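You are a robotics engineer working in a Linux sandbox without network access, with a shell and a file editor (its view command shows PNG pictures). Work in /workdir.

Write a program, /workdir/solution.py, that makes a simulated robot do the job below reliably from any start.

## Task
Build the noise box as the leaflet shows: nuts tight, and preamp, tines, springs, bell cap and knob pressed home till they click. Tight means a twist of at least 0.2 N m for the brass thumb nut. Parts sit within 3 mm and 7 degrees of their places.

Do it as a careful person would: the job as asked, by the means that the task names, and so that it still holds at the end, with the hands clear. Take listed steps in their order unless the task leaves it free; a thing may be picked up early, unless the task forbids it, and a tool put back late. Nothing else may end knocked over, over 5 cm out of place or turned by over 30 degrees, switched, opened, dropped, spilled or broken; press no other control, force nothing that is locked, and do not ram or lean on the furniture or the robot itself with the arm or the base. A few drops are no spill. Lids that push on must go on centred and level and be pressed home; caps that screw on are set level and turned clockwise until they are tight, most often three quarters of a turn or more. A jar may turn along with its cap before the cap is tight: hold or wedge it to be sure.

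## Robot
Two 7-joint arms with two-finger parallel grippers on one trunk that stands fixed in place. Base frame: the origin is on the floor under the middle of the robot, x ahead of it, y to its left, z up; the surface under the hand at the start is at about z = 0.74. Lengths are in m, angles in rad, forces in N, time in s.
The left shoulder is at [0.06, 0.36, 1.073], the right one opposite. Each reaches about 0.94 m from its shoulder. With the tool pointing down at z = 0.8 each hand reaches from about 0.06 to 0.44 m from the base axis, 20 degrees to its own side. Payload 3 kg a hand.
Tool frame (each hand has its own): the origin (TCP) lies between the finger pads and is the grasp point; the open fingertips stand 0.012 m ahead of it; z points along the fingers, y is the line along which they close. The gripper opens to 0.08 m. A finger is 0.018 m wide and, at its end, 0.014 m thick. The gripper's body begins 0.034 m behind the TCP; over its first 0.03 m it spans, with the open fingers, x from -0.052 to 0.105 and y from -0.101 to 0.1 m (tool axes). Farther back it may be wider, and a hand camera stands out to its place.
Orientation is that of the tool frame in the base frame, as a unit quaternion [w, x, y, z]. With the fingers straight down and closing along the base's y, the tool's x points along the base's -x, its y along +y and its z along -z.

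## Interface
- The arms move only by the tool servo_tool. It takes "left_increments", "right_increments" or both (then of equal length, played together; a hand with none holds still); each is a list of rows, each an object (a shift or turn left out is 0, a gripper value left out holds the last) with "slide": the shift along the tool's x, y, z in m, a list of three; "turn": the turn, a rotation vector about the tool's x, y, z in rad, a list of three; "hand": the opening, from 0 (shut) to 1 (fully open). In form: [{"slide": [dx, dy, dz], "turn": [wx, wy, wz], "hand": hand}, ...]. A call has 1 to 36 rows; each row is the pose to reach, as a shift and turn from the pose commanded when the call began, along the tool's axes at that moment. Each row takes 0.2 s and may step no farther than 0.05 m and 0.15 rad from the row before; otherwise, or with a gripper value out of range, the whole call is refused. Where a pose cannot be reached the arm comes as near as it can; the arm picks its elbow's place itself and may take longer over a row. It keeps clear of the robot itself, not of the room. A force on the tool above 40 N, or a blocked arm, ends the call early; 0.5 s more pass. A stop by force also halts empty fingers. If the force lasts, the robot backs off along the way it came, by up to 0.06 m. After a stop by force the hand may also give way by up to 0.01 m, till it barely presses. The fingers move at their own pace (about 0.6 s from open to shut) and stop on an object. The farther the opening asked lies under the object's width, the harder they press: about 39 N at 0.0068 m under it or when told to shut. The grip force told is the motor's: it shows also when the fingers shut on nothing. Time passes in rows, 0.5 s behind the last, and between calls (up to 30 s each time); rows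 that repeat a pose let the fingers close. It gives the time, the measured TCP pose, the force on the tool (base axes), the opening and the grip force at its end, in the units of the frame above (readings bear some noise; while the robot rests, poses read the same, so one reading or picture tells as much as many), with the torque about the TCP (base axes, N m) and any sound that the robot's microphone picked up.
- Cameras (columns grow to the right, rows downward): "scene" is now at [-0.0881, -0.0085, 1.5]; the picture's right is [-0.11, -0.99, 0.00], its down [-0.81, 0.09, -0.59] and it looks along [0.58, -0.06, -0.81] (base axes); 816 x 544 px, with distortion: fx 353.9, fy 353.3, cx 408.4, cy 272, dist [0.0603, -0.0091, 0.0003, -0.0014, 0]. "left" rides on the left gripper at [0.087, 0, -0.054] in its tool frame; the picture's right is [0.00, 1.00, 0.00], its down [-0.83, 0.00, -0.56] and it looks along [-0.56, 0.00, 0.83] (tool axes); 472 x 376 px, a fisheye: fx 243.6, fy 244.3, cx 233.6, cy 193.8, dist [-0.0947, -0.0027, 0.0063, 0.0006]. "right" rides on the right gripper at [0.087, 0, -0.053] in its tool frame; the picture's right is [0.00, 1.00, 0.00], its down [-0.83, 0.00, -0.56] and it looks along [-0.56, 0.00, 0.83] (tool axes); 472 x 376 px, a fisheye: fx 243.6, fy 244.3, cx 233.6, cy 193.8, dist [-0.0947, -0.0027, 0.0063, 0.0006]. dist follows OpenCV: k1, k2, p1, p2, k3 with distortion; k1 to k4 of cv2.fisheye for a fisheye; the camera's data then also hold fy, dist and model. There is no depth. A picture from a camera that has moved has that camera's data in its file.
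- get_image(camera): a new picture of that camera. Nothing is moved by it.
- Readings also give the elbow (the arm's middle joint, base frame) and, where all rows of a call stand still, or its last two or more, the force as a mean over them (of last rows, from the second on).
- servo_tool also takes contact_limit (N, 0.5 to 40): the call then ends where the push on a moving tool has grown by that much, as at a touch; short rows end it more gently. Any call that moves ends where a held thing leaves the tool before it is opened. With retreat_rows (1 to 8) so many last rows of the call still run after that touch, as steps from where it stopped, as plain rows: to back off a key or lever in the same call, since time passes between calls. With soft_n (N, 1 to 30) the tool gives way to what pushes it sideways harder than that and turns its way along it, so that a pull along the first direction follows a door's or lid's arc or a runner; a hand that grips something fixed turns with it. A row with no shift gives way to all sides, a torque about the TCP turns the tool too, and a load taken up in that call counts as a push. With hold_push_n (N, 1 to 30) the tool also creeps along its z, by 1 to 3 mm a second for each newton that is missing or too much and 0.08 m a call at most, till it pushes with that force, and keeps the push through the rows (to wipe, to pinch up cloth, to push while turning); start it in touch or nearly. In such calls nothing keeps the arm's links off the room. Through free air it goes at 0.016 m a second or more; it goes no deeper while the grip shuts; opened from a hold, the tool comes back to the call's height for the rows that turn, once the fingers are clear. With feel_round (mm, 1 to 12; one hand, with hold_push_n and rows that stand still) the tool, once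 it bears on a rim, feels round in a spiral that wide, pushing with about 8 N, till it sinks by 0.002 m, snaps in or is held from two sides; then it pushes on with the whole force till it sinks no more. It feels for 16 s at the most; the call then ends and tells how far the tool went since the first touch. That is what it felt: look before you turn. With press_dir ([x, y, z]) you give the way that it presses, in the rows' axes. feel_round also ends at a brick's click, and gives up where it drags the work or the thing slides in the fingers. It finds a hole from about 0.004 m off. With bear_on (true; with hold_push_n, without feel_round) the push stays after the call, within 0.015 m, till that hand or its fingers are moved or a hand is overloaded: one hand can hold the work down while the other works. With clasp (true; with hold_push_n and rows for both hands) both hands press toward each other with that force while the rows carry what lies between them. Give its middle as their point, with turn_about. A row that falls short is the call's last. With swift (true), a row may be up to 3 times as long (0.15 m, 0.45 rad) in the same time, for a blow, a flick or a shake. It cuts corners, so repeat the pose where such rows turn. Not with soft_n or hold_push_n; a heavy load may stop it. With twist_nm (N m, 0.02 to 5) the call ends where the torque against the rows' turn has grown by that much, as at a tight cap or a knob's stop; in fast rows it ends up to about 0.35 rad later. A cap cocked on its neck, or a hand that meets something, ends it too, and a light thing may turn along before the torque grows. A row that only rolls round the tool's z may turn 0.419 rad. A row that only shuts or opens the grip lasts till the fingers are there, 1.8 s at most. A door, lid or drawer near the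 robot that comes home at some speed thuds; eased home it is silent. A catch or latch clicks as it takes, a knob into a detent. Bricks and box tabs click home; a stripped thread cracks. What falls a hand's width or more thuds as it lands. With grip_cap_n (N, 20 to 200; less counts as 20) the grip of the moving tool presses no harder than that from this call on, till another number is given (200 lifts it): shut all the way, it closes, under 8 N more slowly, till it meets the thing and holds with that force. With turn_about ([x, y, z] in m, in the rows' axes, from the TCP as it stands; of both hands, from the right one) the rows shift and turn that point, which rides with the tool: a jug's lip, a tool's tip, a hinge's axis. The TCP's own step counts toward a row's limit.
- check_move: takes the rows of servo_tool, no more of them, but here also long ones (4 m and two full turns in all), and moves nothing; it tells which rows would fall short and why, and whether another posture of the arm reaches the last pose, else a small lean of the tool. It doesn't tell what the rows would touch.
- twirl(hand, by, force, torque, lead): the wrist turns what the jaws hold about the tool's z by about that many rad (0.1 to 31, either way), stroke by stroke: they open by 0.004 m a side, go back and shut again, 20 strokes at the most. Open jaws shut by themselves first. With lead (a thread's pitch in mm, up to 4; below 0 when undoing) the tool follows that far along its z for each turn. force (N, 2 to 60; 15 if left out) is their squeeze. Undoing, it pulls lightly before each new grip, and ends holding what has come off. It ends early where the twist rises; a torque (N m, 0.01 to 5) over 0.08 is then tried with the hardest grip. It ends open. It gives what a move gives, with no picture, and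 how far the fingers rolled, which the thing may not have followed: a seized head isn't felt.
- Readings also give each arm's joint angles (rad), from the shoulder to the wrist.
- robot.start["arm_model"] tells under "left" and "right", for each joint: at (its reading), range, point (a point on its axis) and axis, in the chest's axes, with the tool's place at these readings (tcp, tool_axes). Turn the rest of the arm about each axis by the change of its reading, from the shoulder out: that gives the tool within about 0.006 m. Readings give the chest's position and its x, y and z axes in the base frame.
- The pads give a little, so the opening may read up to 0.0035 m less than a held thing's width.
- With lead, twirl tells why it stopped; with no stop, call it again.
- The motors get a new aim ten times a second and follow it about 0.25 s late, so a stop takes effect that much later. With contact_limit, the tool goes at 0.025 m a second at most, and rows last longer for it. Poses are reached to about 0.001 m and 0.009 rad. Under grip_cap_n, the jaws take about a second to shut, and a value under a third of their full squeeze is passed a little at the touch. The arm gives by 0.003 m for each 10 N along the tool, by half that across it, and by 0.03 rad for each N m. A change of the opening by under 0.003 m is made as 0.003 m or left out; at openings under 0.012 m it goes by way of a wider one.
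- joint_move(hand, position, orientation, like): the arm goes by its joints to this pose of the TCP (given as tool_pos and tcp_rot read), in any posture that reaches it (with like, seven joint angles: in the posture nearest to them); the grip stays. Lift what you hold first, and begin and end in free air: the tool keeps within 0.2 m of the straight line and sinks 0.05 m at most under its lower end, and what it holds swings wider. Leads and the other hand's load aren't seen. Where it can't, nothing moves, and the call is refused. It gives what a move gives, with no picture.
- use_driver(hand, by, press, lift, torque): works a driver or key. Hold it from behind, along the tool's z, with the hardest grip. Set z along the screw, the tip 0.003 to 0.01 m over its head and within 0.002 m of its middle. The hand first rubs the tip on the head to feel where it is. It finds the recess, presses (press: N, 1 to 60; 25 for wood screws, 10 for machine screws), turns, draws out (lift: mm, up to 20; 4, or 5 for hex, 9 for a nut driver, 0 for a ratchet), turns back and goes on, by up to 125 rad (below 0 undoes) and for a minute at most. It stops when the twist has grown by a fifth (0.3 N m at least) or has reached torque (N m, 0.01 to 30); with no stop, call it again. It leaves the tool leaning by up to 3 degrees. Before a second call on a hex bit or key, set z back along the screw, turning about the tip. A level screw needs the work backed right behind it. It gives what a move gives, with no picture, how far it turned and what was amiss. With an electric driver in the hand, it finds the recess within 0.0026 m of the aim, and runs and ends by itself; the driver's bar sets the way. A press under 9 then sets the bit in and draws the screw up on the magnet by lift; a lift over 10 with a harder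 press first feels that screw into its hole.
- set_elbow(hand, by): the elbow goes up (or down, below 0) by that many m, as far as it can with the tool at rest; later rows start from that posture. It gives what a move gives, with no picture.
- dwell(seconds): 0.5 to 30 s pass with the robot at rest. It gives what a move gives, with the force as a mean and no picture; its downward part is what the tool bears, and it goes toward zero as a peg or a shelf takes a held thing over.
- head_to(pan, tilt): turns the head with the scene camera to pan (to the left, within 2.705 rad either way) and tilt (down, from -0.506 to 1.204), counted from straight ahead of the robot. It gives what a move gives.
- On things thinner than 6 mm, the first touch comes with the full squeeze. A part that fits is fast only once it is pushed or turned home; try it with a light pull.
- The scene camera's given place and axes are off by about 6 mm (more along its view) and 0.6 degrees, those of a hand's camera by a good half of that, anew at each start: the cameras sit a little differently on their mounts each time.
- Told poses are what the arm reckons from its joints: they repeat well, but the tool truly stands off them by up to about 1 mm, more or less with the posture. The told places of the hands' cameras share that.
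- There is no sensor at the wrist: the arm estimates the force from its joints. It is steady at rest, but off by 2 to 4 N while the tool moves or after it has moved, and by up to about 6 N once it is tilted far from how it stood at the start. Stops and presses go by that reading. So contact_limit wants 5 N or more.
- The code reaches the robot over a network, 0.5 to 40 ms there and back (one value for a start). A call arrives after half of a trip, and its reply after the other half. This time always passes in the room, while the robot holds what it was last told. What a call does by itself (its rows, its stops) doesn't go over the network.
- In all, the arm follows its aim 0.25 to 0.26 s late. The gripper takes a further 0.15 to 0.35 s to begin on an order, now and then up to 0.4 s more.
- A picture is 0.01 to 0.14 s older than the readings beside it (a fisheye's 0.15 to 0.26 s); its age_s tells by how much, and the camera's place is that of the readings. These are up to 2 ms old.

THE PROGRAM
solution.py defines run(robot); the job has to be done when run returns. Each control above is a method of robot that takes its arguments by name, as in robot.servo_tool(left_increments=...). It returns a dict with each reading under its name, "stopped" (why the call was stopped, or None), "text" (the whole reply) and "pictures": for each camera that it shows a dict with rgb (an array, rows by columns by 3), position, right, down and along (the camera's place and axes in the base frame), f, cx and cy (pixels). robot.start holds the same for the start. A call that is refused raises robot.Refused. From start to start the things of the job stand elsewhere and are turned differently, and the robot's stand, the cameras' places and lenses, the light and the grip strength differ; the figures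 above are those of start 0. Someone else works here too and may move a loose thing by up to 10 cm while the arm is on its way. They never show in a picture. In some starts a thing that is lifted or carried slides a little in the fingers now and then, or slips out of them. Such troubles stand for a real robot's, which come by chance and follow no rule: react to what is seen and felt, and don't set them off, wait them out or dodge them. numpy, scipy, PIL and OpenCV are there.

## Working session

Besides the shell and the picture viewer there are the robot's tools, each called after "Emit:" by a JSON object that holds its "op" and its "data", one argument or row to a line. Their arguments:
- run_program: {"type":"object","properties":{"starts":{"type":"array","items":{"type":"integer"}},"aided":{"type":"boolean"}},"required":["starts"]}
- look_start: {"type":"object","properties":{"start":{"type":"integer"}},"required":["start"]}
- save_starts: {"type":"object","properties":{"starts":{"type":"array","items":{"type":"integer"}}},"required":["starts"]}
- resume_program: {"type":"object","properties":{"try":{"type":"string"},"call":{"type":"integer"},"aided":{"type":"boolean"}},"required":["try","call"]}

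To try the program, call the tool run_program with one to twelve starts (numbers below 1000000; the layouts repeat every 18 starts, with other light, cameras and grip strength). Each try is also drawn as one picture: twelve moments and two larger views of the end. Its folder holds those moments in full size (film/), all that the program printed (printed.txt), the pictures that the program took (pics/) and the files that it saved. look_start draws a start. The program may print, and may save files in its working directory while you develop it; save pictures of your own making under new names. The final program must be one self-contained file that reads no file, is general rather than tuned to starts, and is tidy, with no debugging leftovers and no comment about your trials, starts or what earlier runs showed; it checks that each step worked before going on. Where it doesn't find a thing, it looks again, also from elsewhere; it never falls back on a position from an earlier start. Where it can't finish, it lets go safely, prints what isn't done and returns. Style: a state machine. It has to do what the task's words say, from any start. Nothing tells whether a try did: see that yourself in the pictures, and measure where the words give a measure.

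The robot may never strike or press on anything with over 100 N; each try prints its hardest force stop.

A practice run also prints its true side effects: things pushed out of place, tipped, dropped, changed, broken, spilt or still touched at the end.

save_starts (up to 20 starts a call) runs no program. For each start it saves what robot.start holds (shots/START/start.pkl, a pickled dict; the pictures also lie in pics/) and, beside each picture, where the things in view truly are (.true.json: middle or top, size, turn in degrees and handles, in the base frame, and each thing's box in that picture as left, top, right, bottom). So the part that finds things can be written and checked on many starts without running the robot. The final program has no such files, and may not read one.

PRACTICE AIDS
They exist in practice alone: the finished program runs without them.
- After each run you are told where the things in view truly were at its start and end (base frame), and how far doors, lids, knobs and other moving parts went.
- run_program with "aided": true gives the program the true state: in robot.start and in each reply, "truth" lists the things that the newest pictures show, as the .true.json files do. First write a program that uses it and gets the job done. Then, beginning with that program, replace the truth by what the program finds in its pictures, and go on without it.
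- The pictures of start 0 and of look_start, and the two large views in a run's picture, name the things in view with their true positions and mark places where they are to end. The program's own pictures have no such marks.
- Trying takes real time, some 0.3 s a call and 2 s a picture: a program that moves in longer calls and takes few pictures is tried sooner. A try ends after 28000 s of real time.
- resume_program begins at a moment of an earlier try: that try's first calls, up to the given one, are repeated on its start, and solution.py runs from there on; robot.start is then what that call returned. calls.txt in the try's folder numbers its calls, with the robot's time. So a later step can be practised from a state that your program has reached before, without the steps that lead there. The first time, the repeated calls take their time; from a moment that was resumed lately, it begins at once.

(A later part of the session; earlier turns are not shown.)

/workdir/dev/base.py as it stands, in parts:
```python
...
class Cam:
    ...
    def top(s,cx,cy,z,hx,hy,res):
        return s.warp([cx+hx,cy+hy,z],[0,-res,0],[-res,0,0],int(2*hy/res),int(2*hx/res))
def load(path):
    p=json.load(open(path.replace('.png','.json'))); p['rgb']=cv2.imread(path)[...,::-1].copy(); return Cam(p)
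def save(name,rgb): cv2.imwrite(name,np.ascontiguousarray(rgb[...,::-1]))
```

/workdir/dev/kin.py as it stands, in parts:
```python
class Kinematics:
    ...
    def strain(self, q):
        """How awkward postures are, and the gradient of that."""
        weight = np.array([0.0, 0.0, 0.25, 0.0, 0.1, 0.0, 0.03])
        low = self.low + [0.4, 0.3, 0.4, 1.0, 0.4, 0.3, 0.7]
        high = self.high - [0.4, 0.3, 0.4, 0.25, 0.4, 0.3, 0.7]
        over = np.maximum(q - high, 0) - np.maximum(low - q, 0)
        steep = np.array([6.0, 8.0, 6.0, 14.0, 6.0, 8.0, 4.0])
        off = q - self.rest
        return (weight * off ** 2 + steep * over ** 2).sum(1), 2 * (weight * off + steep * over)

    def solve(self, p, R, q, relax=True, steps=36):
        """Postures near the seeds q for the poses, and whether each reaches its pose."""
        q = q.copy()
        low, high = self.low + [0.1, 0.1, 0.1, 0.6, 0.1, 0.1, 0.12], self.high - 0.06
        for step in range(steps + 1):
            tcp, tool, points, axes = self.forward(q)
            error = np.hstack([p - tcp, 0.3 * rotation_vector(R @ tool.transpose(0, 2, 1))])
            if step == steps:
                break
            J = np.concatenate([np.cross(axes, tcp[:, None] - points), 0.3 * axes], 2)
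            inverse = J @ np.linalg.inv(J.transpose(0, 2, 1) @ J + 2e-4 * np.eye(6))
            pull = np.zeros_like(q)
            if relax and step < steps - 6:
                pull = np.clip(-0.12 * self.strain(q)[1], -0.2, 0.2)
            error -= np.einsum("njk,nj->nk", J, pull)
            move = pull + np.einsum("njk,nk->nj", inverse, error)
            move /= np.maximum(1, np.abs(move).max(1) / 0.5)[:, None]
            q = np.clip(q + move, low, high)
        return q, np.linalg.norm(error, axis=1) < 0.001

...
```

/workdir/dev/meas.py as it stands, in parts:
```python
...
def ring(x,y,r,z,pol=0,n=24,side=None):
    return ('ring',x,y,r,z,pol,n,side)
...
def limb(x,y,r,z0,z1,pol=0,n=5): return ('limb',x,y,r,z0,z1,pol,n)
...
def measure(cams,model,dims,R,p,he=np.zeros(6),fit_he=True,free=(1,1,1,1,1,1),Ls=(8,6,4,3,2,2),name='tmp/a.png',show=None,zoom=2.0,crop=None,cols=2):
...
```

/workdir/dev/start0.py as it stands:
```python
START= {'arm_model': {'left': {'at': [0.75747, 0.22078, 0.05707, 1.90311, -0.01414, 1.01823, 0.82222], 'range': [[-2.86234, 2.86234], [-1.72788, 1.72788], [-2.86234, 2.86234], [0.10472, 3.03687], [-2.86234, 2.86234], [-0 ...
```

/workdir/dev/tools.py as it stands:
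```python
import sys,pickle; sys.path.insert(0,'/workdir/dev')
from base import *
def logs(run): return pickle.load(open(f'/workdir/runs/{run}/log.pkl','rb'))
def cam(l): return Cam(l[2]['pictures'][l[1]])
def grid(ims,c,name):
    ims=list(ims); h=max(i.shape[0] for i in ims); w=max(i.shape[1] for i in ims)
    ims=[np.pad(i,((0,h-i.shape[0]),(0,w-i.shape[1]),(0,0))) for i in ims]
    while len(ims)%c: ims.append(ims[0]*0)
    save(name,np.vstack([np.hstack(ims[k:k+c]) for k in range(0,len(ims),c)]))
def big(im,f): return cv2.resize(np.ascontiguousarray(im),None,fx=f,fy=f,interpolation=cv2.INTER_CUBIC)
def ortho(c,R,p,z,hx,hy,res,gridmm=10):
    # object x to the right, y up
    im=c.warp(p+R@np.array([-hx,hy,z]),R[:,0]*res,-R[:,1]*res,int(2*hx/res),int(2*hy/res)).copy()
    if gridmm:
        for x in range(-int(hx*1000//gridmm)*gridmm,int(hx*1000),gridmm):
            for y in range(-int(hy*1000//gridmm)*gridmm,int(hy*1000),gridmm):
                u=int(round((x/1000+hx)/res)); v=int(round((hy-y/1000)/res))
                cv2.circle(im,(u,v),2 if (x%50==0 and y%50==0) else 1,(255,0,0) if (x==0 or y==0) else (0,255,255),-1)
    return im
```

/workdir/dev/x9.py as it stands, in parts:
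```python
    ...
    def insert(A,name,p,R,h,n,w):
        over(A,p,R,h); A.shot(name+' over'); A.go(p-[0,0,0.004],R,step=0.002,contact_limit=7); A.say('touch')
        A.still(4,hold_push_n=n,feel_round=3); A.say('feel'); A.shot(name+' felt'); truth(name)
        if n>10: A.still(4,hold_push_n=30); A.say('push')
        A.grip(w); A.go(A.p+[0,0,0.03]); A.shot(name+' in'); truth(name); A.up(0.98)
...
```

Emit:
{"op": "resume_program", "data": {
  "try": "007_start0",
  "call": 46,
  "aided": true
}}

```text
start 0: the program ran to its end; ended at 413 s after 193 calls; force stops 2, the hardest at 50 N; side effects: none; picture: runs/012_start0/film.png
truly, at the start (base frame, m): teal microphone puck middle [0.29, 0.179, 0.761], turned 25.0 degrees; block battery middle [0.318, 0.125, 0.757], turned -5.0 degrees; soundboard middle [0.526, 0.152, 0.776], turned 161.0 degrees; copper bell middle [0.376, -0.413, 0.758], turned 14.0 degrees; green preamp block middle [0.28, -0.034, 0.758], turned 116.0 degrees; brass thumb nut middle [0.285, -0.204, 0.756], turned -92.0 degrees; brass thumb nut middle [0.622, -0.058, 0.747], turned 118.0 degrees; brass thumb nut middle [0.289, -0.411, 0.756], turned 64.0 degrees; brass thumb nut middle [0.312, -0.364, 0.756], turned -102.0 degrees; coil spring middle [0.633, -0.252, 0.75], turned 131.0 degrees; coil spring middle [0.465, -0.383, 0.778], turned -89.0 degrees; coil spring middle [0.465, -0.441, 0.778], turned -89.0 degrees; red tine middle [0.547, -0.43, 0.809], turned -95.0 degrees; orange tine middle [0.547, -0.31, 0.804], turned -92.0 degrees; yellow tine middle [0.547, -0.51, 0.799], turned -89.0 degrees; green tine middle [0.547, -0.35, 0.794], turned -94.0 degrees
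truly, at the end (base frame, m): teal microphone puck middle [0.29, 0.179, 0.761], turned 25.0 degrees; block battery middle [0.318, 0.125, 0.757], turned -5.0 degrees; soundboard middle [0.475, -0.138, 0.81], turned -91.0 degrees; copper bell middle [0.45, -0.15, 0.804], turned -46.0 degrees; brass thumb nut middle [0.42, -0.24, 0.802], turned -26.0 degrees; brass thumb nut middle [0.622, -0.058, 0.747], turned 118.0 degrees; brass thumb nut middle [0.29, -0.411, 0.756], turned 64.0 degrees; brass thumb nut middle [0.313, -0.364, 0.756], turned -102.0 degrees; coil spring middle [0.633, -0.252, 0.75], turned 131.0 degrees; coil spring middle [0.466, -0.382, 0.778], turned -89.0 degrees; coil spring middle [0.423, -0.444, 0.758], turned -67.0 degrees; red tine middle [0.486, -0.073, 0.856], turned 34.0 degrees; orange tine middle [0.548, -0.309, 0.804], turned -92.0 degrees; yellow tine middle [0.548, -0.509, 0.799], turned -101.0 degrees; green tine middle [0.548, -0.349, 0.794], turned -94.0 degrees; blue tine middle [0.548, -0.469, 0.789], turned -85.0 degrees
er t 392.1 p [ 0.4856 -0.0733  0.9269] f [ 0.3 -0.9 -2.6] tq [0.31, -0.15, -0.06] w 0.0043 g 38.9 |  
  want [ 0.4851 -0.0732  0.9045]
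touch t 394.8 p [ 0.4852 -0.0737  0.9123] f [-1.  -0.6 -1.2] tq [0.08, -0.14, -0.01] w 0.0043 g 39.8 | row 10 (right hand): the force on the tool changed by as much as was asked 
feel t 408.4 p [ 0.4862 -0.0726  0.9067] f [ 0.8 -1.   0.5] tq [-0.02, 0.01, -0.09] w 0.0043 g 39.0 | row 4 (right hand): it sank and bears again, or is held from two sides {'the right tool went since the first touch': [0.0008, 0.0008, -0.0051], 'heard': 'snap'}
  truth [('soundboar', [0.475, -0.138, 0.81], -91.0, 0), ('red tine', [0.486, -0.073, 0.856], 34.0, 1)]
push t 409.8 p [ 0.4887 -0.0708  0.9063] f [-4.  -1.1 29.4] tq [-0.09, 0.27, 0.01] w 0.0043 g 38.8 |  
short 0.0157 t 412.3 p [ 0.486  -0.0728  0.9212] f [-0.3 -0.6 -1.5] tq [0.17, -0.06, 0.13] w 0.0202 g 0.0 |  
  truth [('soundboar', [0.475, -0.138, 0.81], -91.0, 0), ('red tine', [0.486, -0.073, 0.856], 34.0, 1)]
.
```

```bash
cd /workdir; grep -v '^jm\|^short' runs/012_start0/printed.txt | sed 's/row \([0-9]*\) ([a-z]* hand):/r\1/; s/the force on the tool changed by as much as was asked/contact/; s/tool went since the first touch//' | cut -c1-250
```

```text
no ik [ 0.33073084 -0.413       0.83286223]
shut t 105.7 p [ 0.4797 -0.509   0.7778] f [  2.8 -18.   21.5] tq [1.35, -1.47, -1.4] w 0.0223 g 38.6 |  
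over t 114.7 p [ 0.4409 -0.1862  0.8332] f [-2.3 -3.1  8.6] tq [0.28, -0.13, 0.04] w 0.0223 g 39.3 |  
  want [ 0.4409 -0.1859  0.8095]
touch t 115.9 p [ 0.4412 -0.1862  0.8321] f [ 0.2 -0.9 -0.3] tq [0.2, 0.05, 0.02] w 0.0223 g 38.8 | r4 contact 
feel t 124.3 p [ 0.4367 -0.1844  0.825 ] f [ 1.8 -2.4 -0.2] tq [0.23, -0.14, 0.03] w 0.0223 g 39.4 | r4 it sank and bears again, or is held from two sides {'the right ': [-0.0044, 0.0008, -0.0055]}
  truth [('soundboar', [0.48, -0.136, 0.81], -89.0, 0)]
push t 125.7 p [ 0.437  -0.1841  0.8229] f [-8.8 -7.6 29.5] tq [0.23, -0.04, 0.02] w 0.0223 g 39.5 |  {'heard': 'snap'}
  truth [('soundboar', [0.48, -0.136, 0.81], -89.0, 0)]
shut t 136.9 p [ 0.3762 -0.4126  0.7639] f [-0.3  0.7  2.2] tq [0.09, 0.03, -0.04] w 0.0456 g 38.5 |  
over t 143.9 p [ 0.4411 -0.0956  0.8547] f [-0.4 -1.7 -1.4] tq [0.16, -0.14, 0.09] w 0.0456 g 38.3 |  
  want [ 0.4414 -0.0959  0.827 ]
touch t 147.4 p [ 0.4419 -0.0965  0.8317] f [ 0.8 -1.4 -0.3] tq [0.12, 0.02, -0.05] w 0.0454 g 38.8 | r15 contact 
feel t 162.4 p [ 0.4325 -0.0949  0.8273] f [ 1.4 -4.9  7.6] tq [0.28, -0.31, -0.08] w 0.0445 g 34.6 |  {'the right ': [-0.0098, 0.0014, -0.0043]}
  truth [('soundboar', [0.478, -0.136, 0.81], -89.0, 0), ('copper be', [0.45, -0.094, 0.817], 29.0, 40)]
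  truth [('soundboar', [0.479, -0.136, 0.81], -89.0, 0), ('copper be', [0.45, -0.094, 0.817], 29.0, 40)]
refused [ 0.26099347 -0.3528      0.8341    ] it found no way there; nothing moved
refused [ 0.24008546 -0.3466916   0.83073471] it found no way there; nothing moved
refused [np.float64(0.259), np.float64(-0.361), 0.98] it found no way there; nothing moved
shut t 181.3 p [ 0.2585 -0.3509  0.791 ] f [-0.8 -0.8  0.9] tq [0.24, -0.21, 0.04] w 0.0 g 30.2 |  
shut t 185.8 p [ 0.2589 -0.351   0.7904] f [ 0.4 -1.2  1.5] tq [0.22, -0.04, 0.02] w 0.0 g 30.5 |  
shut t 190.4 p [ 0.2588 -0.3515  0.7905] f [-0.4 -1.5  0.9] tq [0.22, -0.14, 0.0] w 0.0 g 30.6 |  
over t 197.7 p [ 0.4403 -0.0957  0.8627] f [ 1.4 -2.2  0.1] tq [0.23, -0.09, 0.13] w 0.035 g 0.1 |  
  want [ 0.4414 -0.0959  0.8435]
touch t 200.8 p [ 0.4415 -0.0959  0.8439] f [-2.  -0.4  2.8] tq [0.07, -0.26, 0.13] w 0.035 g 0.4 | r12 contact 
feel t 217.9 p [ 0.4411 -0.0906  0.8082] f [-1.5 14.  19.9] tq [0.63, -0.12, 0.17] w 0.0371 g 7.7 |  {'the left ': [-0.0005, 0.0053, -0.0352]}
  truth [('soundboar', [0.48, -0.137, 0.81], -89.0, 0)]
push t 219.2 p [ 0.4412 -0.0907  0.8081] f [-4.2 17.1 28.8] tq [0.73, -0.13, 0.19] w 0.0371 g 8.0 |  
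  truth [('soundboar', [0.479, -0.139, 0.81], -89.0, 0)]
shut t 233.8 p [ 0.2849 -0.2039  0.7649] f [ 0.4 -2.2  1.8] tq [0.26, -0.06, 0.03] w 0.0241 g 38.8 |  
over t 241.4 p [ 0.4289 -0.2408  0.8367] f [-0.8 -1.2 -0.2] tq [0.22, -0.2, -0.1] w 0.0241 g 38.9 |  
  want [ 0.4289 -0.2411  0.809 ]
touch t 244.6 p [ 0.4292 -0.2417  0.8169] f [ 0.3 -1.4  0.1] tq [0.14, -0.18, 0.18] w 0.0241 g 38.9 | r14 contact 
feel t 256.6 p [ 0.4209 -0.2393  0.8166] f [ 0.1 -2.9  9.1] tq [0.39, -0.1, 0.03] w 0.0241 g 39.4 |  {'the left ': [-0.008, 0.0023, -0.0003]}
  truth [('soundboar', [0.475, -0.138, 0.81], -91.0, 0), ('brass thu', [0.42, -0.239, 0.808], -3.0, 0)]
fwd 4.0 t 262.6 p [ 0.42   -0.2393  0.8152] f [-2.5 -0.3  0.5] tq [0.21, -0.16, 0.08] w 0.024 g 16.9 |  
  truth [('soundboar', [0.475, -0.138, 0.81], -91.0, 0), ('brass thu', [0.421, -0.239, 0.807], 127.0, 0)]
fwd 8.0 t 269.4 p [ 0.4206 -0.2396  0.8158] f [-0.3 -3.2 -0.2] tq [0.17, -0.28, 0.12] w 0.024 g 16.9 |  
fwd 12.0 t 276.9 p [ 0.4201 -0.2393  0.8145] f [-2.9 -1.3 -0.3] tq [0.19, -0.28, 0.01] w 0.0245 g 17.4 |  
fwd 16.0 t 285.9 p [ 0.4205 -0.2396  0.8138] f [ 0.6 -0.7  0.7] tq [0.03, -0.1, -0.09] w 0.0238 g 18.0 |  
  truth [('soundboar', [0.475, -0.138, 0.81], -91.0, 0), ('brass thu', [0.42, -0.239, 0.805], 162.0, 0)]
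fwd 20.0 t 293.9 p [ 0.4195 -0.2388  0.8137] f [-2.6 -1.7  1.3] tq [0.46, -0.17, 0.0] w 0.0243 g 18.1 |  
fwd 24.1 t 301.4 p [ 0.4196 -0.2388  0.8125] f [-2.7 -1.4  1.3] tq [0.5, -0.16, -0.09] w 0.0243 g 18.4 |  
fwd 28.1 t 309.1 p [ 0.4192 -0.2388  0.8125] f [-3.6  2.3  1.8] tq [0.17, -0.03, 0.13] w 0.024 g 16.8 |  
  truth [('soundboar', [0.475, -0.138, 0.81], -91.0, 0), ('brass thu', [0.421, -0.24, 0.804], -166.0, 0)]
fwd 32.1 t 317.5 p [ 0.4201 -0.2395  0.8106] f [ 0.3 -3.1 -4.3] tq [0.3, -0.17, 0.06] w 0.0245 g 18.3 |  
fwd 36.1 t 325.3 p [ 0.4194 -0.2392  0.81  ] f [-5.9  2.   0.5] tq [0.38, -0.2, 0.04] w 0.0241 g 17.2 |  
fwd 38.2 t 333.0 p [ 0.4203 -0.2394  0.8104] f [-0.2  2.7  0. ] tq [0.11, -0.18, 0.13] w 0.0241 g 18.2 | r8 the torque grew by the amount asked 
  truth [('soundboar', [0.475, -0.138, 0.81], -91.0, 0), ('brass thu', [0.42, -0.24, 0.802], -22.0, 0)]
still t 334.4 p [ 0.4203 -0.2395  0.8104] f [-0.4  3.6  1.3] tq [0.08, -0.26, 0.0] w 0.0241 g 17.9 |  
open t 335.5 p [ 0.4199 -0.2397  0.8105] f [-0.2  0.9  0.3] tq [0.1, -0.19, 0.01] w 0.0342 g 0.1 |  
  truth [('soundboar', [0.475, -0.138, 0.81], -91.0, 0), ('brass thu', [0.42, -0.24, 0.802], -22.0, 0)]
shut t 339.5 p [ 0.4197 -0.2394  0.8101] f [ 0.2 -1.1  1.6] tq [0.11, -0.16, 0.02] w 0.0241 g 17.9 |  
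inch -0.277 t 340.6 p [ 0.4196 -0.2394  0.8101] f [-0.9  1.3  0.5] tq [0.23, -0.21, 0.12] w 0.0243 g 18.2 |  
inch -0.311 t 341.8 p [ 0.4197 -0.2394  0.8101] f [ 2.  -2.6  0. ] tq [0.28, -0.11, 0.04] w 0.0245 g 18.4 |  
inch -0.338 t 342.9 p [ 0.4197 -0.2394  0.8101] f [ 1.3 -3.1 -0.7] tq [0.11, -0.05, 0.06] w 0.0245 g 18.1 |  
inch -0.374 t 344.0 p [ 0.4199 -0.2394  0.8101] f [ 0.2 -2.3  0.3] tq [0.13, -0.13, 0.07] w 0.0245 g 18.6 |  
inch -0.399 t 345.2 p [ 0.4199 -0.2394  0.8101] f [-0.4 -1.6  0.4] tq [0.35, -0.19, 0.09] w 0.0245 g 18.6 |  
inch -0.431 t 346.3 p [ 0.4198 -0.2393  0.8101] f [-1.4 -1.1  0.5] tq [0.18, -0.17, 0.09] w 0.0245 g 17.9 |  
inch -0.460 t 347.4 p [ 0.4197 -0.2393  0.8101] f [-1.2  0.3  0.9] tq [0.16, -0.06, 0.12] w 0.0245 g 18.1 |  
open t 348.6 p [ 0.4197 -0.2393  0.8101] f [-0.4 -1.5 -0.2] tq [0.25, -0.09, 0.04] w 0.0343 g 0.0 |  
  truth [('soundboar', [0.475, -0.138, 0.81], -91.0, 0), ('brass thu', [0.42, -0.24, 0.802], -23.0, 0)]
shut t 351.1 p [ 0.4197 -0.2393  0.8101] f [ 0.5 -2.9 -0.2] tq [0.03, -0.05, 0.0] w 0.024 g 39.3 |  
inch -0.487 t 352.2 p [ 0.4197 -0.2393  0.8101] f [ 1.  -2.5  1.3] tq [0.04, -0.01, 0.17] w 0.024 g 39.5 |  
inch -0.520 t 353.3 p [ 0.4198 -0.2393  0.8101] f [-0.4 -1.8  0.8] tq [0.03, -0.14, 0.14] w 0.024 g 39.1 |  
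inch -0.549 t 354.4 p [ 0.4199 -0.2394  0.8101] f [ 0.5 -0.7  2. ] tq [0.03, -0.03, 0.16] w 0.0238 g 38.9 |  
inch -0.584 t 355.6 p [ 0.4199 -0.2393  0.8101] f [ 2.8 -1.4 -0.8] tq [0.26, 0.1, 0.03] w 0.0236 g 39.2 |  
inch -0.611 t 356.7 p [ 0.4199 -0.2394  0.8102] f [2.1 0.1 1.4] tq [0.03, 0.11, 0.14] w 0.0236 g 38.7 |  
inch -0.639 t 357.8 p [ 0.4199 -0.2393  0.8102] f [ 2.  -2.   1.2] tq [0.46, -0.01, 0.1] w 0.0236 g 38.7 |  
inch -0.668 t 359.0 p [ 0.42   -0.2394  0.8102] f [ 0.1 -0.3  0.8] tq [0.17, -0.09, 0.06] w 0.0236 g 38.9 |  
open t 360.1 p [ 0.4199 -0.2394  0.8102] f [ 0.8 -0.1  0.6] tq [0.12, -0.02, 0.0] w 0.0337 g 0.1 |  
  truth [('soundboar', [0.475, -0.138, 0.81], -91.0, 0), ('brass thu', [0.42, -0.24, 0.802], -24.0, 0)]
twirl -0.842 t 375.4 p [ 0.4203 -0.24    0.81  ] f [-0.8 -2.1 -0.5] tq [0.33, -0.14, 0.08] w 0.0372 g 0.0 | t the wrist rose to the torque asked for {'fingers rolled': 0.855, 'strokes': 2}
the twist at the wrist rose to the torque asked for
  truth [('soundboar', [0.474, -0.138, 0.81], -91.0, 0), ('brass thu', [0.42, -0.24, 0.802], -26.0, 0)]
shut t 386.1 p [ 0.5474 -0.4298  0.8606] f [-0.4 -1.  -1.2] tq [0.12, -0.17, 0.14] w 0.0043 g 38.7 |  
over t 392.1 p [ 0.4856 -0.0733  0.9269] f [ 0.3 -0.9 -2.6] tq [0.31, -0.15, -0.06] w 0.0043 g 38.9 |  
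  want [ 0.4851 -0.0732  0.9045]
touch t 394.8 p [ 0.4852 -0.0737  0.9123] f [-1.  -0.6 -1.2] tq [0.08, -0.14, -0.01] w 0.0043 g 39.8 | r10 contact 
feel t 408.4 p [ 0.4862 -0.0726  0.9067] f [ 0.8 -1.   0.5] tq [-0.02, 0.01, -0.09] w 0.0043 g 39.0 | r4 it sank and bears again, or is held from two sides {'the right ': [0.0008, 0.0008, -0.0051], 'heard': 'snap'}
  truth [('soundboar', [0.475, -0.138, 0.81], -91.0, 0), ('red tine', [0.486, -0.073, 0.856], 34.0, 1)]
push t 409.8 p [ 0.4887 -0.0708  0.9063] f [-4.  -1.1 29.4] tq [-0.09, 0.27, 0.01] w 0.0043 g 38.8 |  
  truth [('soundboar', [0.475, -0.138, 0.81], -91.0, 0), ('red tine', [0.486, -0.073, 0.856], 34.0, 1)]
.                                                                                                                                                                                                                                                         
```

```bash
cd /workdir; python3 -c "
import sys; sys.path.insert(0,'dev')
from tools import *
L=logs('012_start0'); print([(i,l[0]) for i,l in enumerate(L)])
grid([cam(L[i]).rgb[::-1,::-1] for i in (0,1,4,6,7,8,9,10,11,12,14,17)],3,'tmp/a.png')
"
```

```text
[(0, 'knob'), (1, 'knob'), (2, 'knob'), (3, 'knob'), (4, 'bell'), (5, 'bell'), (6, 'held'), (7, 'knob over'), (8, 'knob felt'), (9, 'knob in'), (10, 'held'), (11, 'bell over'), (12, 'bell felt'), (13, 'bell in'), (14, 'cap'), (15, 'cap'), (16, 'cap'), (17, 'held'), (18, 'cap over'), (19, 'cap felt'), (20, 'cap in'), (21, 'held'), (22, 'nut felt'), (23, 'nut'), (24, 'nut'), (25, 'nut'), (26, 'nut'), (27, 'nut open'), (28, 'nut'), (29, 'nut'), (30, 'nut twirl'), (31, 'held'), (32, 'tine over'), (33, 'tine felt'), (34, 'tine in')]
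```

View /workdir/tmp/a.png

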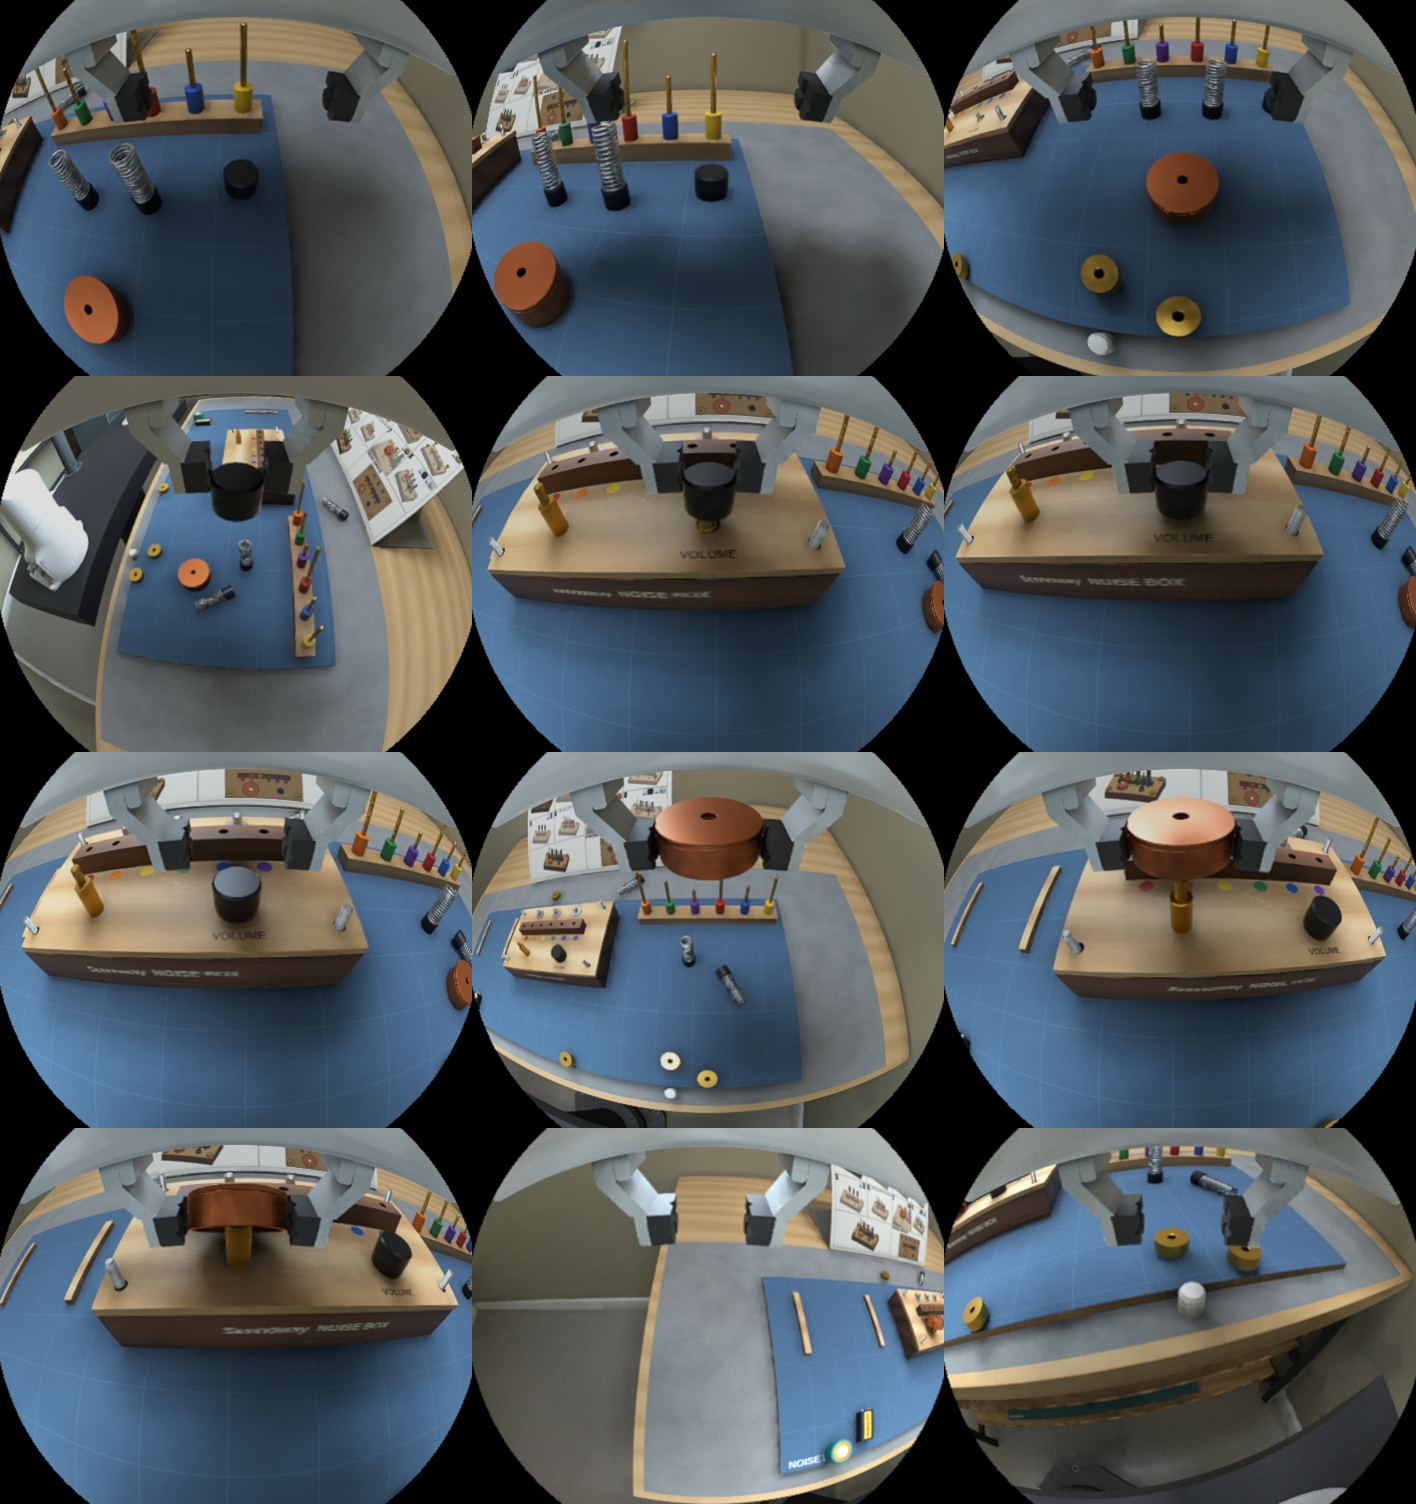

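```bash
cd /workdir
cat > tmp/m.py <<'EOF'
import sys; sys.path.insert(0,'/workdir/dev')
from meas import *
L=logs('012_start0'); he=np.array([-0.93,2.96,2.48,-0.01,0.53,-0.3])
def knob(d): return [ring(0,0,d.r,d.h),ring(0,0,d.r,0,side=1),limb(0,0,d.r,0,d.h)],[]
measure([cam(L[i]) for i in range(4)],knob,dict(r=11.5,h=17),np.eye(3),np.array([0.474,-0.506,0.749]),he,False,(1,1,0,0,0,0),crop=40,zoom=4,name='tmp/a.png',cols=4)
def bell(d): return [ring(0,0,d.r,d.h),ring(0,0,d.r2,0,side=1),limb(0,0,d.r2,0,d.h-4),ring(0,0,d.hole,d.h,-1,12)],[]
measure([cam(L[i]) for i in (4,2,3,1)],bell,dict(r=24,r2=23.5,h=18,hole=3.3),np.eye(3),np.array([0.376,-0.413,0.749]),he,False,(1,1,0,0,0,0),crop=50,zoom=3.2,name='tmp/b.png',cols=4)
hl=np.array([-0.55,2.6,1.2,-0.3,0.5,-1.2])
measure([cam(L[17])],knob,dict(r=7.5,h=16),np.eye(3),np.array([0.262,-0.360,0.740]),hl,False,(1,1,0,0,0,0),crop=30,zoom=5.3,name='tmp/c.png',cols=1)
ims=[cv2.imread('tmp/%s.png'%k)[...,::-1] for k in 'abc']
P=logs('007_start0'); 
ims[2]=np.hstack([ims[2][:318,:318],big(cam(L[11]).rgb[::-1,::-1][30:136,160:320],3),big(cam(L[7]).rgb[::-1,::-1][60:166,160:320],3)])
grid(ims,1,'tmp/a.png')
s=pickle.load(open('shots/0/start.pkl','rb')); c=Cam(s['pictures']['scene'])
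save('tmp/b.png',np.hstack([c.top(0.6,-0.1,0.74,0.7,1.1,0.003),c.top(0.6,0,0.0,1.4,2.2,0.006)]))
EOF
python3 tmp/m.py
```

```text
n 190 med 0.42 he [-0.93  2.96  2.48 -0.01  0.53 -0.3 ]
pos [ 0.4794 -0.508   0.749 ] rot [ 0. -0.  0.]
{'r': 11.8, 'h': 16.3}
n 184 med 0.229 he [-0.93  2.96  2.48 -0.01  0.53 -0.3 ]
pos [ 0.3749 -0.4134  0.749 ] rot [ 0. -0. -0.]
{'r': 23.9, 'r2': 23.6, 'h': 17.9, 'hole': 3.4}
n 57 med 0.11 he [-0.55  2.6   1.2  -0.3   0.5  -1.2 ]
pos [ 0.2653 -0.3633  0.74  ] rot [ 0. -0. -0.]
{'r': 8.2, 'h': 13.1}
```

View /workdir/tmp/a.png

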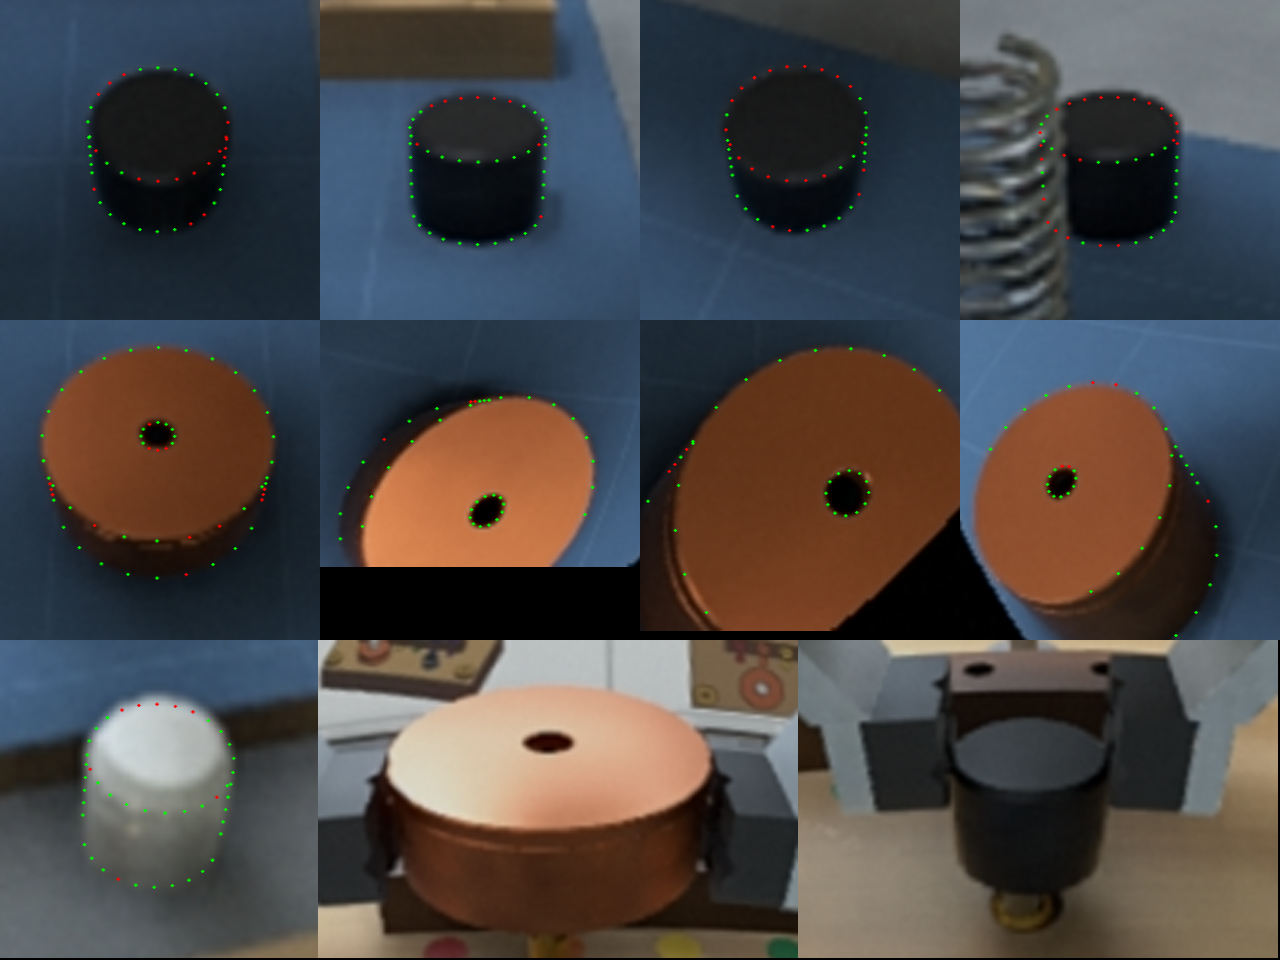

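View /workdir/tmp/b.png

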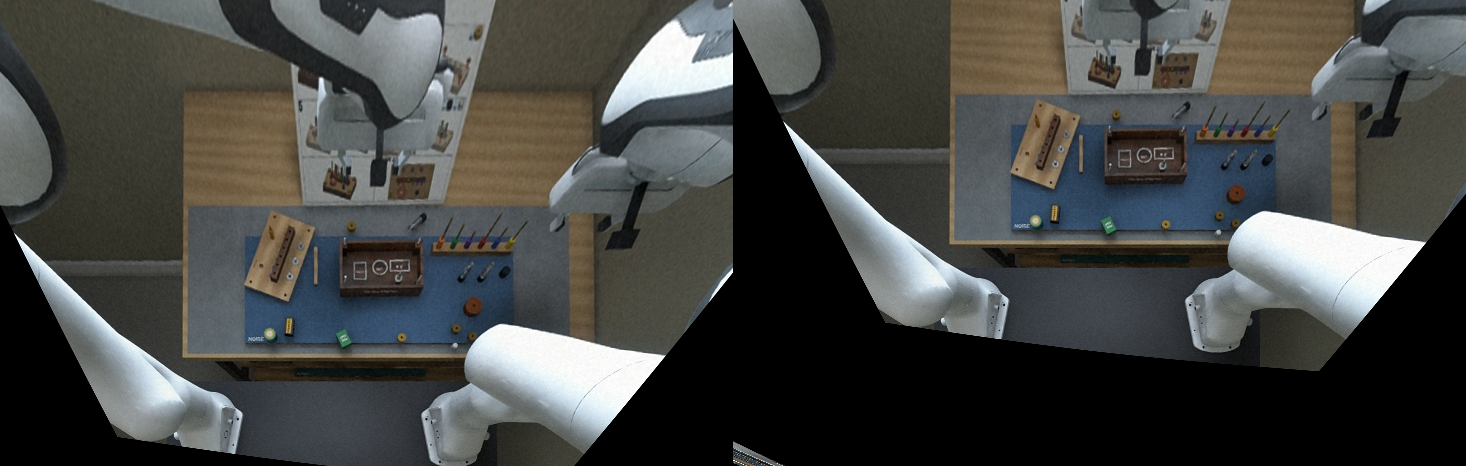

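```bash
cd /workdir; mkdir -p dev/src
cat > dev/src/00_head.py <<'EOF'
"""Builds the noise box of the leaflet with two arms and their hand cameras.

Parts are found by colour, measured by fitting their outlines to pictures, and fitted one after
the other by a state machine (Builder). Lengths are in metres, except that shapes are given in
millimetres. Poses are 4 x 4 matrices; most functions take whole stacks of them.
"""
import math
from dataclasses import dataclass, field
from enum import Enum, auto

import cv2
import numpy as np
from scipy.spatial.transform import Rotation

MM = 1e-3
DEG = math.pi / 180
X, Y, Z = np.eye(3)
DOWN = np.diag([-1.0, 1.0, -1.0, 1.0])


class Trouble(Exception):
    """A step did not go as planned."""


# ------------------------------------------------------------------------------------- geometry

def unit(v):
    v = np.asarray(v, float)
    return v / np.maximum(np.linalg.norm(v, axis=-1, keepdims=True), 1e-12)


def rotation(v):
    v = np.asarray(v, float)
    return Rotation.from_rotvec(v.reshape(-1, 3)).as_matrix().reshape(v.shape + (3,))


def rotation_vector(R):
    return Rotation.from_matrix(R).as_rotvec()


def nearest_rotation(M):
    u, _, vt = np.linalg.svd(M)
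    return u @ vt


def pose(R, p):
    R, p = np.asarray(R, float), np.asarray(p, float)
    T = np.zeros(np.broadcast_shapes(R.shape[:-2], p.shape[:-1]) + (4, 4))
    T[..., :3, :3], T[..., :3, 3], T[..., 3, 3] = R, p, 1
    return T


def shift(p):
    return pose(np.eye(3), p)


def along(axis, distance):
    return shift(np.multiply.outer(distance, axis))


def turn(axis, angle):
    return pose(rotation(np.multiply.outer(angle, axis)), np.zeros(3))


def inverse(T):
    R = T[..., :3, :3].swapaxes(-1, -2)
    return pose(R, -(R @ T[..., :3, 3:])[..., 0])


def apply(T, points):
    return points @ T[..., :3, :3].swapaxes(-1, -2) + T[..., None, :3, 3]


def place(T):
    return T[..., :3, 3]


def tilt(T):
    """The angle between a pose's z axis and the vertical."""
    return np.arccos(np.clip(T[..., 2, 2], -1, 1))


def heading(T):
    return np.arctan2(T[..., 1, 0], T[..., 0, 0])


def gap(a, b):
    return np.linalg.norm(np.asarray(a) - b, axis=-1)


def grid(*values):
    """Every combination of the values, as one flat array for each."""
    return [g.ravel() for g in np.meshgrid(*values, indexing="ij")]


def span(low, high, step):
    return np.linspace(low, high, max(2, math.ceil(abs(high - low) / step) + 1))


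def tool_down(yaw, pitch=0.0):
    """Fingers down, turned by yaw, and leaning by pitch so that the camera rises."""
    return turn(Z, yaw) @ turn(Y, pitch) @ DOWN

EOF
cat > dev/src/10_kin.py <<'EOF'

# ----------------------------------------------------------------------------------- kinematics

class Kinematics:
    """Forward and inverse kinematics of one arm, and balls that cover its links."""

    COLUMN, UPPER, FOREARM, WRIST, HAND = np.s_[:4], np.s_[4:7], np.s_[7:9], np.s_[9:12], np.s_[12:]
    RADII = MM * np.array([95, 80, 75, 110, 80, 80, 105, 75, 80, 85, 70, 55, 45, 45, 35, 35])
    HAND_BALLS = MM * np.array([[0, 0, -130], [0, 70, -65], [0, -70, -65], [88, 0, -62], [0, 0, -10]])

    def __init__(self, start, side):
        model = start["arm_model"][side]
        chest, axes = np.array(start["chest position"]), np.array(start["chest axes"]).T
        self.at = np.array(model["at"])
        self.low, self.high = np.array(model["range"]).T
        self.points = np.array(model["point"]) @ axes.T + chest
        self.axes = unit(np.array(model["axis"]) @ axes.T)
        self.tool = pose(nearest_rotation(axes @ np.array(model["tool_axes"]).T),
                         axes @ model["tcp"] + chest)
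        self.shoulder = self.points[1]
        self.rest = np.array([0.0, 0.2, 0.0, 2.0, 0.0, 0.9, (self.low[6] + self.high[6]) / 2])
        self.skew = np.array([np.cross(np.eye(3), axis) for axis in self.axes])

    def forward(self, q):
        """The tool's pose, with every joint's point and axis."""
        R, t = np.tile(np.eye(3), (len(q), 1, 1)), np.zeros((len(q), 3))
        points, axes = [], []
        for point, axis, K, angle in zip(self.points, self.axes, self.skew, (q - self.at).T):
            points.append(R @ point + t)
            axes.append(R @ axis)
            angle = angle[:, None, None]
            R = R @ (np.eye(3) + np.sin(angle) * K + (1 - np.cos(angle)) * (K @ K))
            t = points[-1] - R @ point
        return pose(R, t) @ self.tool, np.stack(points, 1), np.stack(axes, 1)

    def balls(self, q):
        tool, points, _ = self.forward(q)
        shoulder, upper, elbow, wrist, flange = (points[:, k] for k in (1, 2, 3, 5, 6))
        links = [shoulder - drop * Z for drop in (0.3, 0.2, 0.1, 0.0)]
        links += [(shoulder + upper) / 2, upper, elbow, (2 * elbow + wrist) / 3,
                  (elbow + 2 * wrist) / 3, wrist, flange]
        return np.concatenate([np.stack(links, 1), apply(tool, self.HAND_BALLS)], 1)

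    def room(self, balls, others):
        """The least gap that the arm leaves to itself and to the other arm's balls."""
        def between(mine, theirs, centres):
            apart = gap(balls[:, mine, None], centres[:, None, theirs])
            return (apart - self.RADII[mine, None] - self.RADII[theirs]).min((1, 2))

        return np.minimum.reduce([between(np.s_[9:], np.s_[:5], balls),
                                  between(self.HAND, np.s_[5:9], balls),
                                  between(np.s_[4:], np.s_[:], others)])

    def strain(self, q):
        """How awkward postures are, and the gradient of that."""
        weight = np.array([0.0, 0.0, 0.25, 0.0, 0.1, 0.0, 0.03])
        low = self.low + [0.4, 0.3, 0.4, 1.0, 0.4, 0.4, 0.7]
        high = self.high - [0.4, 0.3, 0.4, 0.25, 0.4, 0.3, 0.7]
        over = np.maximum(q - high, 0) - np.maximum(low - q, 0)
        steep = np.array([6.0, 8.0, 6.0, 14.0, 6.0, 8.0, 4.0])
        off = q - self.rest
        return (weight * off ** 2 + steep * over ** 2).sum(1), 2 * (weight * off + steep * over)

    def solve(self, goals, q, relax=True, steps=26):
        """Postures near the seeds q for the goals, and whether each reaches its goal."""
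        low, high = self.low + [0.1, 0.1, 0.1, 0.6, 0.1, 0.1, 0.12], self.high - 0.05
        for step in range(steps + 1):
            tool, points, axes = self.forward(q)
            twist = rotation_vector(goals[..., :3, :3] @ tool[:, :3, :3].swapaxes(1, 2))
            error = np.hstack([place(goals) - place(tool), 0.3 * twist])
            if step == steps:
                break
            J = np.concatenate([np.cross(axes, place(tool)[:, None] - points), 0.3 * axes], 2)
            pull = np.zeros_like(q)
            if relax and step < steps - 5:
                pull = np.clip(-0.12 * self.strain(q)[1], -0.2, 0.2)
            error -= np.einsum("njk,nj->nk", J, pull)
            damped = J.swapaxes(1, 2) @ J + 2e-4 * np.eye(6)
            move = pull + (J @ np.linalg.solve(damped, error[..., None]))[..., 0]
            move /= np.maximum(1, np.abs(move).max(1) / 0.5)[:, None]
            q = np.clip(q + move, low, high)
        return q, np.linalg.norm(error, axis=1) < MM

    def seeds(self, goals, swivel):
        """Rough postures for the goals, with the elbow swung aside by swivel."""
        q = np.tile(self.rest, (len(goals), 1))
        reach = place(goals @ along(Z, -0.2)) - self.shoulder
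        q[:, 0] = np.arctan2(reach[:, 1], reach[:, 0]) * np.sign(self.axes[0, 2]) - swivel
        q[:, 1] += 0.5 * abs(swivel)
        q[:, 2] = swivel
        tool, _, axes = self.forward(q)
        have, want = tool[:, :3, 1], goals[:, :3, 1]
        roll = np.arctan2((want * np.cross(axes[:, 6], have)).sum(1), (want * have).sum(1))
        q[:, 6] = np.clip(q[:, 6] + roll, self.low[6], self.high[6])
        return q

EOF
python3 - <<'EOF'
import sys,pickle
exec(open('/workdir/dev/src/00_head.py').read()); exec(open('/workdir/dev/src/10_kin.py').read())
s=pickle.load(open('/workdir/shots/0/start.pkl','rb'))
K=Kinematics(s,'right'); KL=Kinematics(s,'left'); np.set_printoptions(precision=3,suppress=True,linewidth=150)
print(K.points); T,_,_=K.forward(np.array([s['right_joint angles']])); print(T[0])
print((tool_down(0,0.3)@shift([0.087,0,-0.054]))[:3,3])
for q in ([-0.35,-0.6,0,2.2,0,1.4,-0.785],[-0.4,-0.75,0,2.3,0,1.2,-0.785],[-0.5,-0.7,0,2.1,0,1.0,-0.785]):
    q=np.array([q]); T,P,_=K.forward(q); print(place(T),T[0,:3,2],P[0,[3,5]].ravel(),K.balls(q)[0,:,1].min())
import time
qL=np.array([[0.5,-0.7,0,2.1,0,1.0,-0.785]]); oth=KL.balls(qL)
for p in ([0.25,-0.325,0.755],[0.25,-0.325,0.84],[0.285,-0.204,0.76],[0.285,-0.204,0.85],[0.293,-0.467,0.76],[0.815,-0.237,0.755],[0.72,-0.633,0.755]):
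  for KK,o in ((K,oth),(KL,K.balls(qL*[-1,1,1,1,1,1,1]))):
    yaw,pitch=grid(np.arange(12)*30*DEG,np.array([0,15,30,-15])*DEG); G=shift(p)@tool_down(yaw,pitch); t=time.time()
    sw=(0,.8,-.8); q,ok=KK.solve(np.tile(G,(3,1,1)),np.vstack([KK.seeds(G,k) for k in sw])); room=KK.room(KK.balls(q),o)
    c=np.where(ok&(room>0),KK.strain(q)[0],9).reshape(3,12,4).min(0); print(p,'R' if KK is K else 'L',(c<9).sum(0),c.min(0),'%.2f'%(time.time()-t))
EOF
```

```text
[[ 0.06  -0.36   1.073]
 [ 0.06  -0.36   1.073]
 [-0.095 -0.298  1.341]
 [-0.03  -0.324  1.385]
 [ 0.3   -0.458  1.219]
 [ 0.3   -0.458  1.219]
 [ 0.381 -0.491  1.112]]
[[-1.    -0.002 -0.001  0.381]
 [-0.002  1.     0.001 -0.49 ]
 [ 0.001  0.001 -1.     1.012]
 [ 0.     0.     0.     1.   ]]
[-0.067  0.     0.077]
[[ 0.429 -0.494  1.259]] [ 0.133 -0.048 -0.99 ] [-0.043 -0.322  1.38   0.319 -0.455  1.452] -0.5545479631401786
[[ 0.417 -0.511  1.293]] [ 0.352 -0.148 -0.924] [-0.083 -0.3    1.361  0.27  -0.448  1.451] -0.5645529899535645
[[ 0.436 -0.565  1.421]] [ 0.593 -0.324 -0.737] [-0.063 -0.293  1.368  0.257 -0.467  1.515] -0.6052818465965802
[0.25, -0.325, 0.755] R [0 1 6 0] [9.    1.146 0.402 9.   ] 0.06
[0.25, -0.325, 0.755] L [6 9 4 6] [0.    0.01  0.111 0.011] 0.09
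[0.25, -0.325, 0.84] R [0 0 0 0] [9. 9. 9. 9.] 0.08
[0.25, -0.325, 0.84] L [9 8 6 8] [0.    0.03  0.084 0.007] 0.04
[0.285, -0.204, 0.76] R [ 2 10 10  8] [0.486 0.184 0.02  0.316] 0.07
[0.285, -0.204, 0.76] L [12 12 12 12] [0.    0.006 0.011 0.009] 0.04
[0.285, -0.204, 0.85] R [0 4 7 5] [9.    0.377 0.016 0.558] 0.04
[0.285, -0.204, 0.85] L [12 12 12 12] [0.    0.005 0.01  0.008] 0.05
[0.293, -0.467, 0.76] R [ 1  9 10  8] [0.825 0.317 0.02  0.445] 0.05
[0.293, -0.467, 0.76] L [0 0 2 0] [9.    9.    0.849 9.   ] 0.05
[0.815, -0.237, 0.755] R [12  8  7  8] [0.007 0.033 0.048 0.005] 0.04
[0.815, -0.237, 0.755] L [0 0 0 0] [9. 9. 9. 9.] 0.04
[0.72, -0.633, 0.755] R [12 12  9 12] [0.    0.004 0.027 0.005] 0.04
[0.72, -0.633, 0.755] L [0 0 0 0] [9. 9. 9. 9.] 0.04
```

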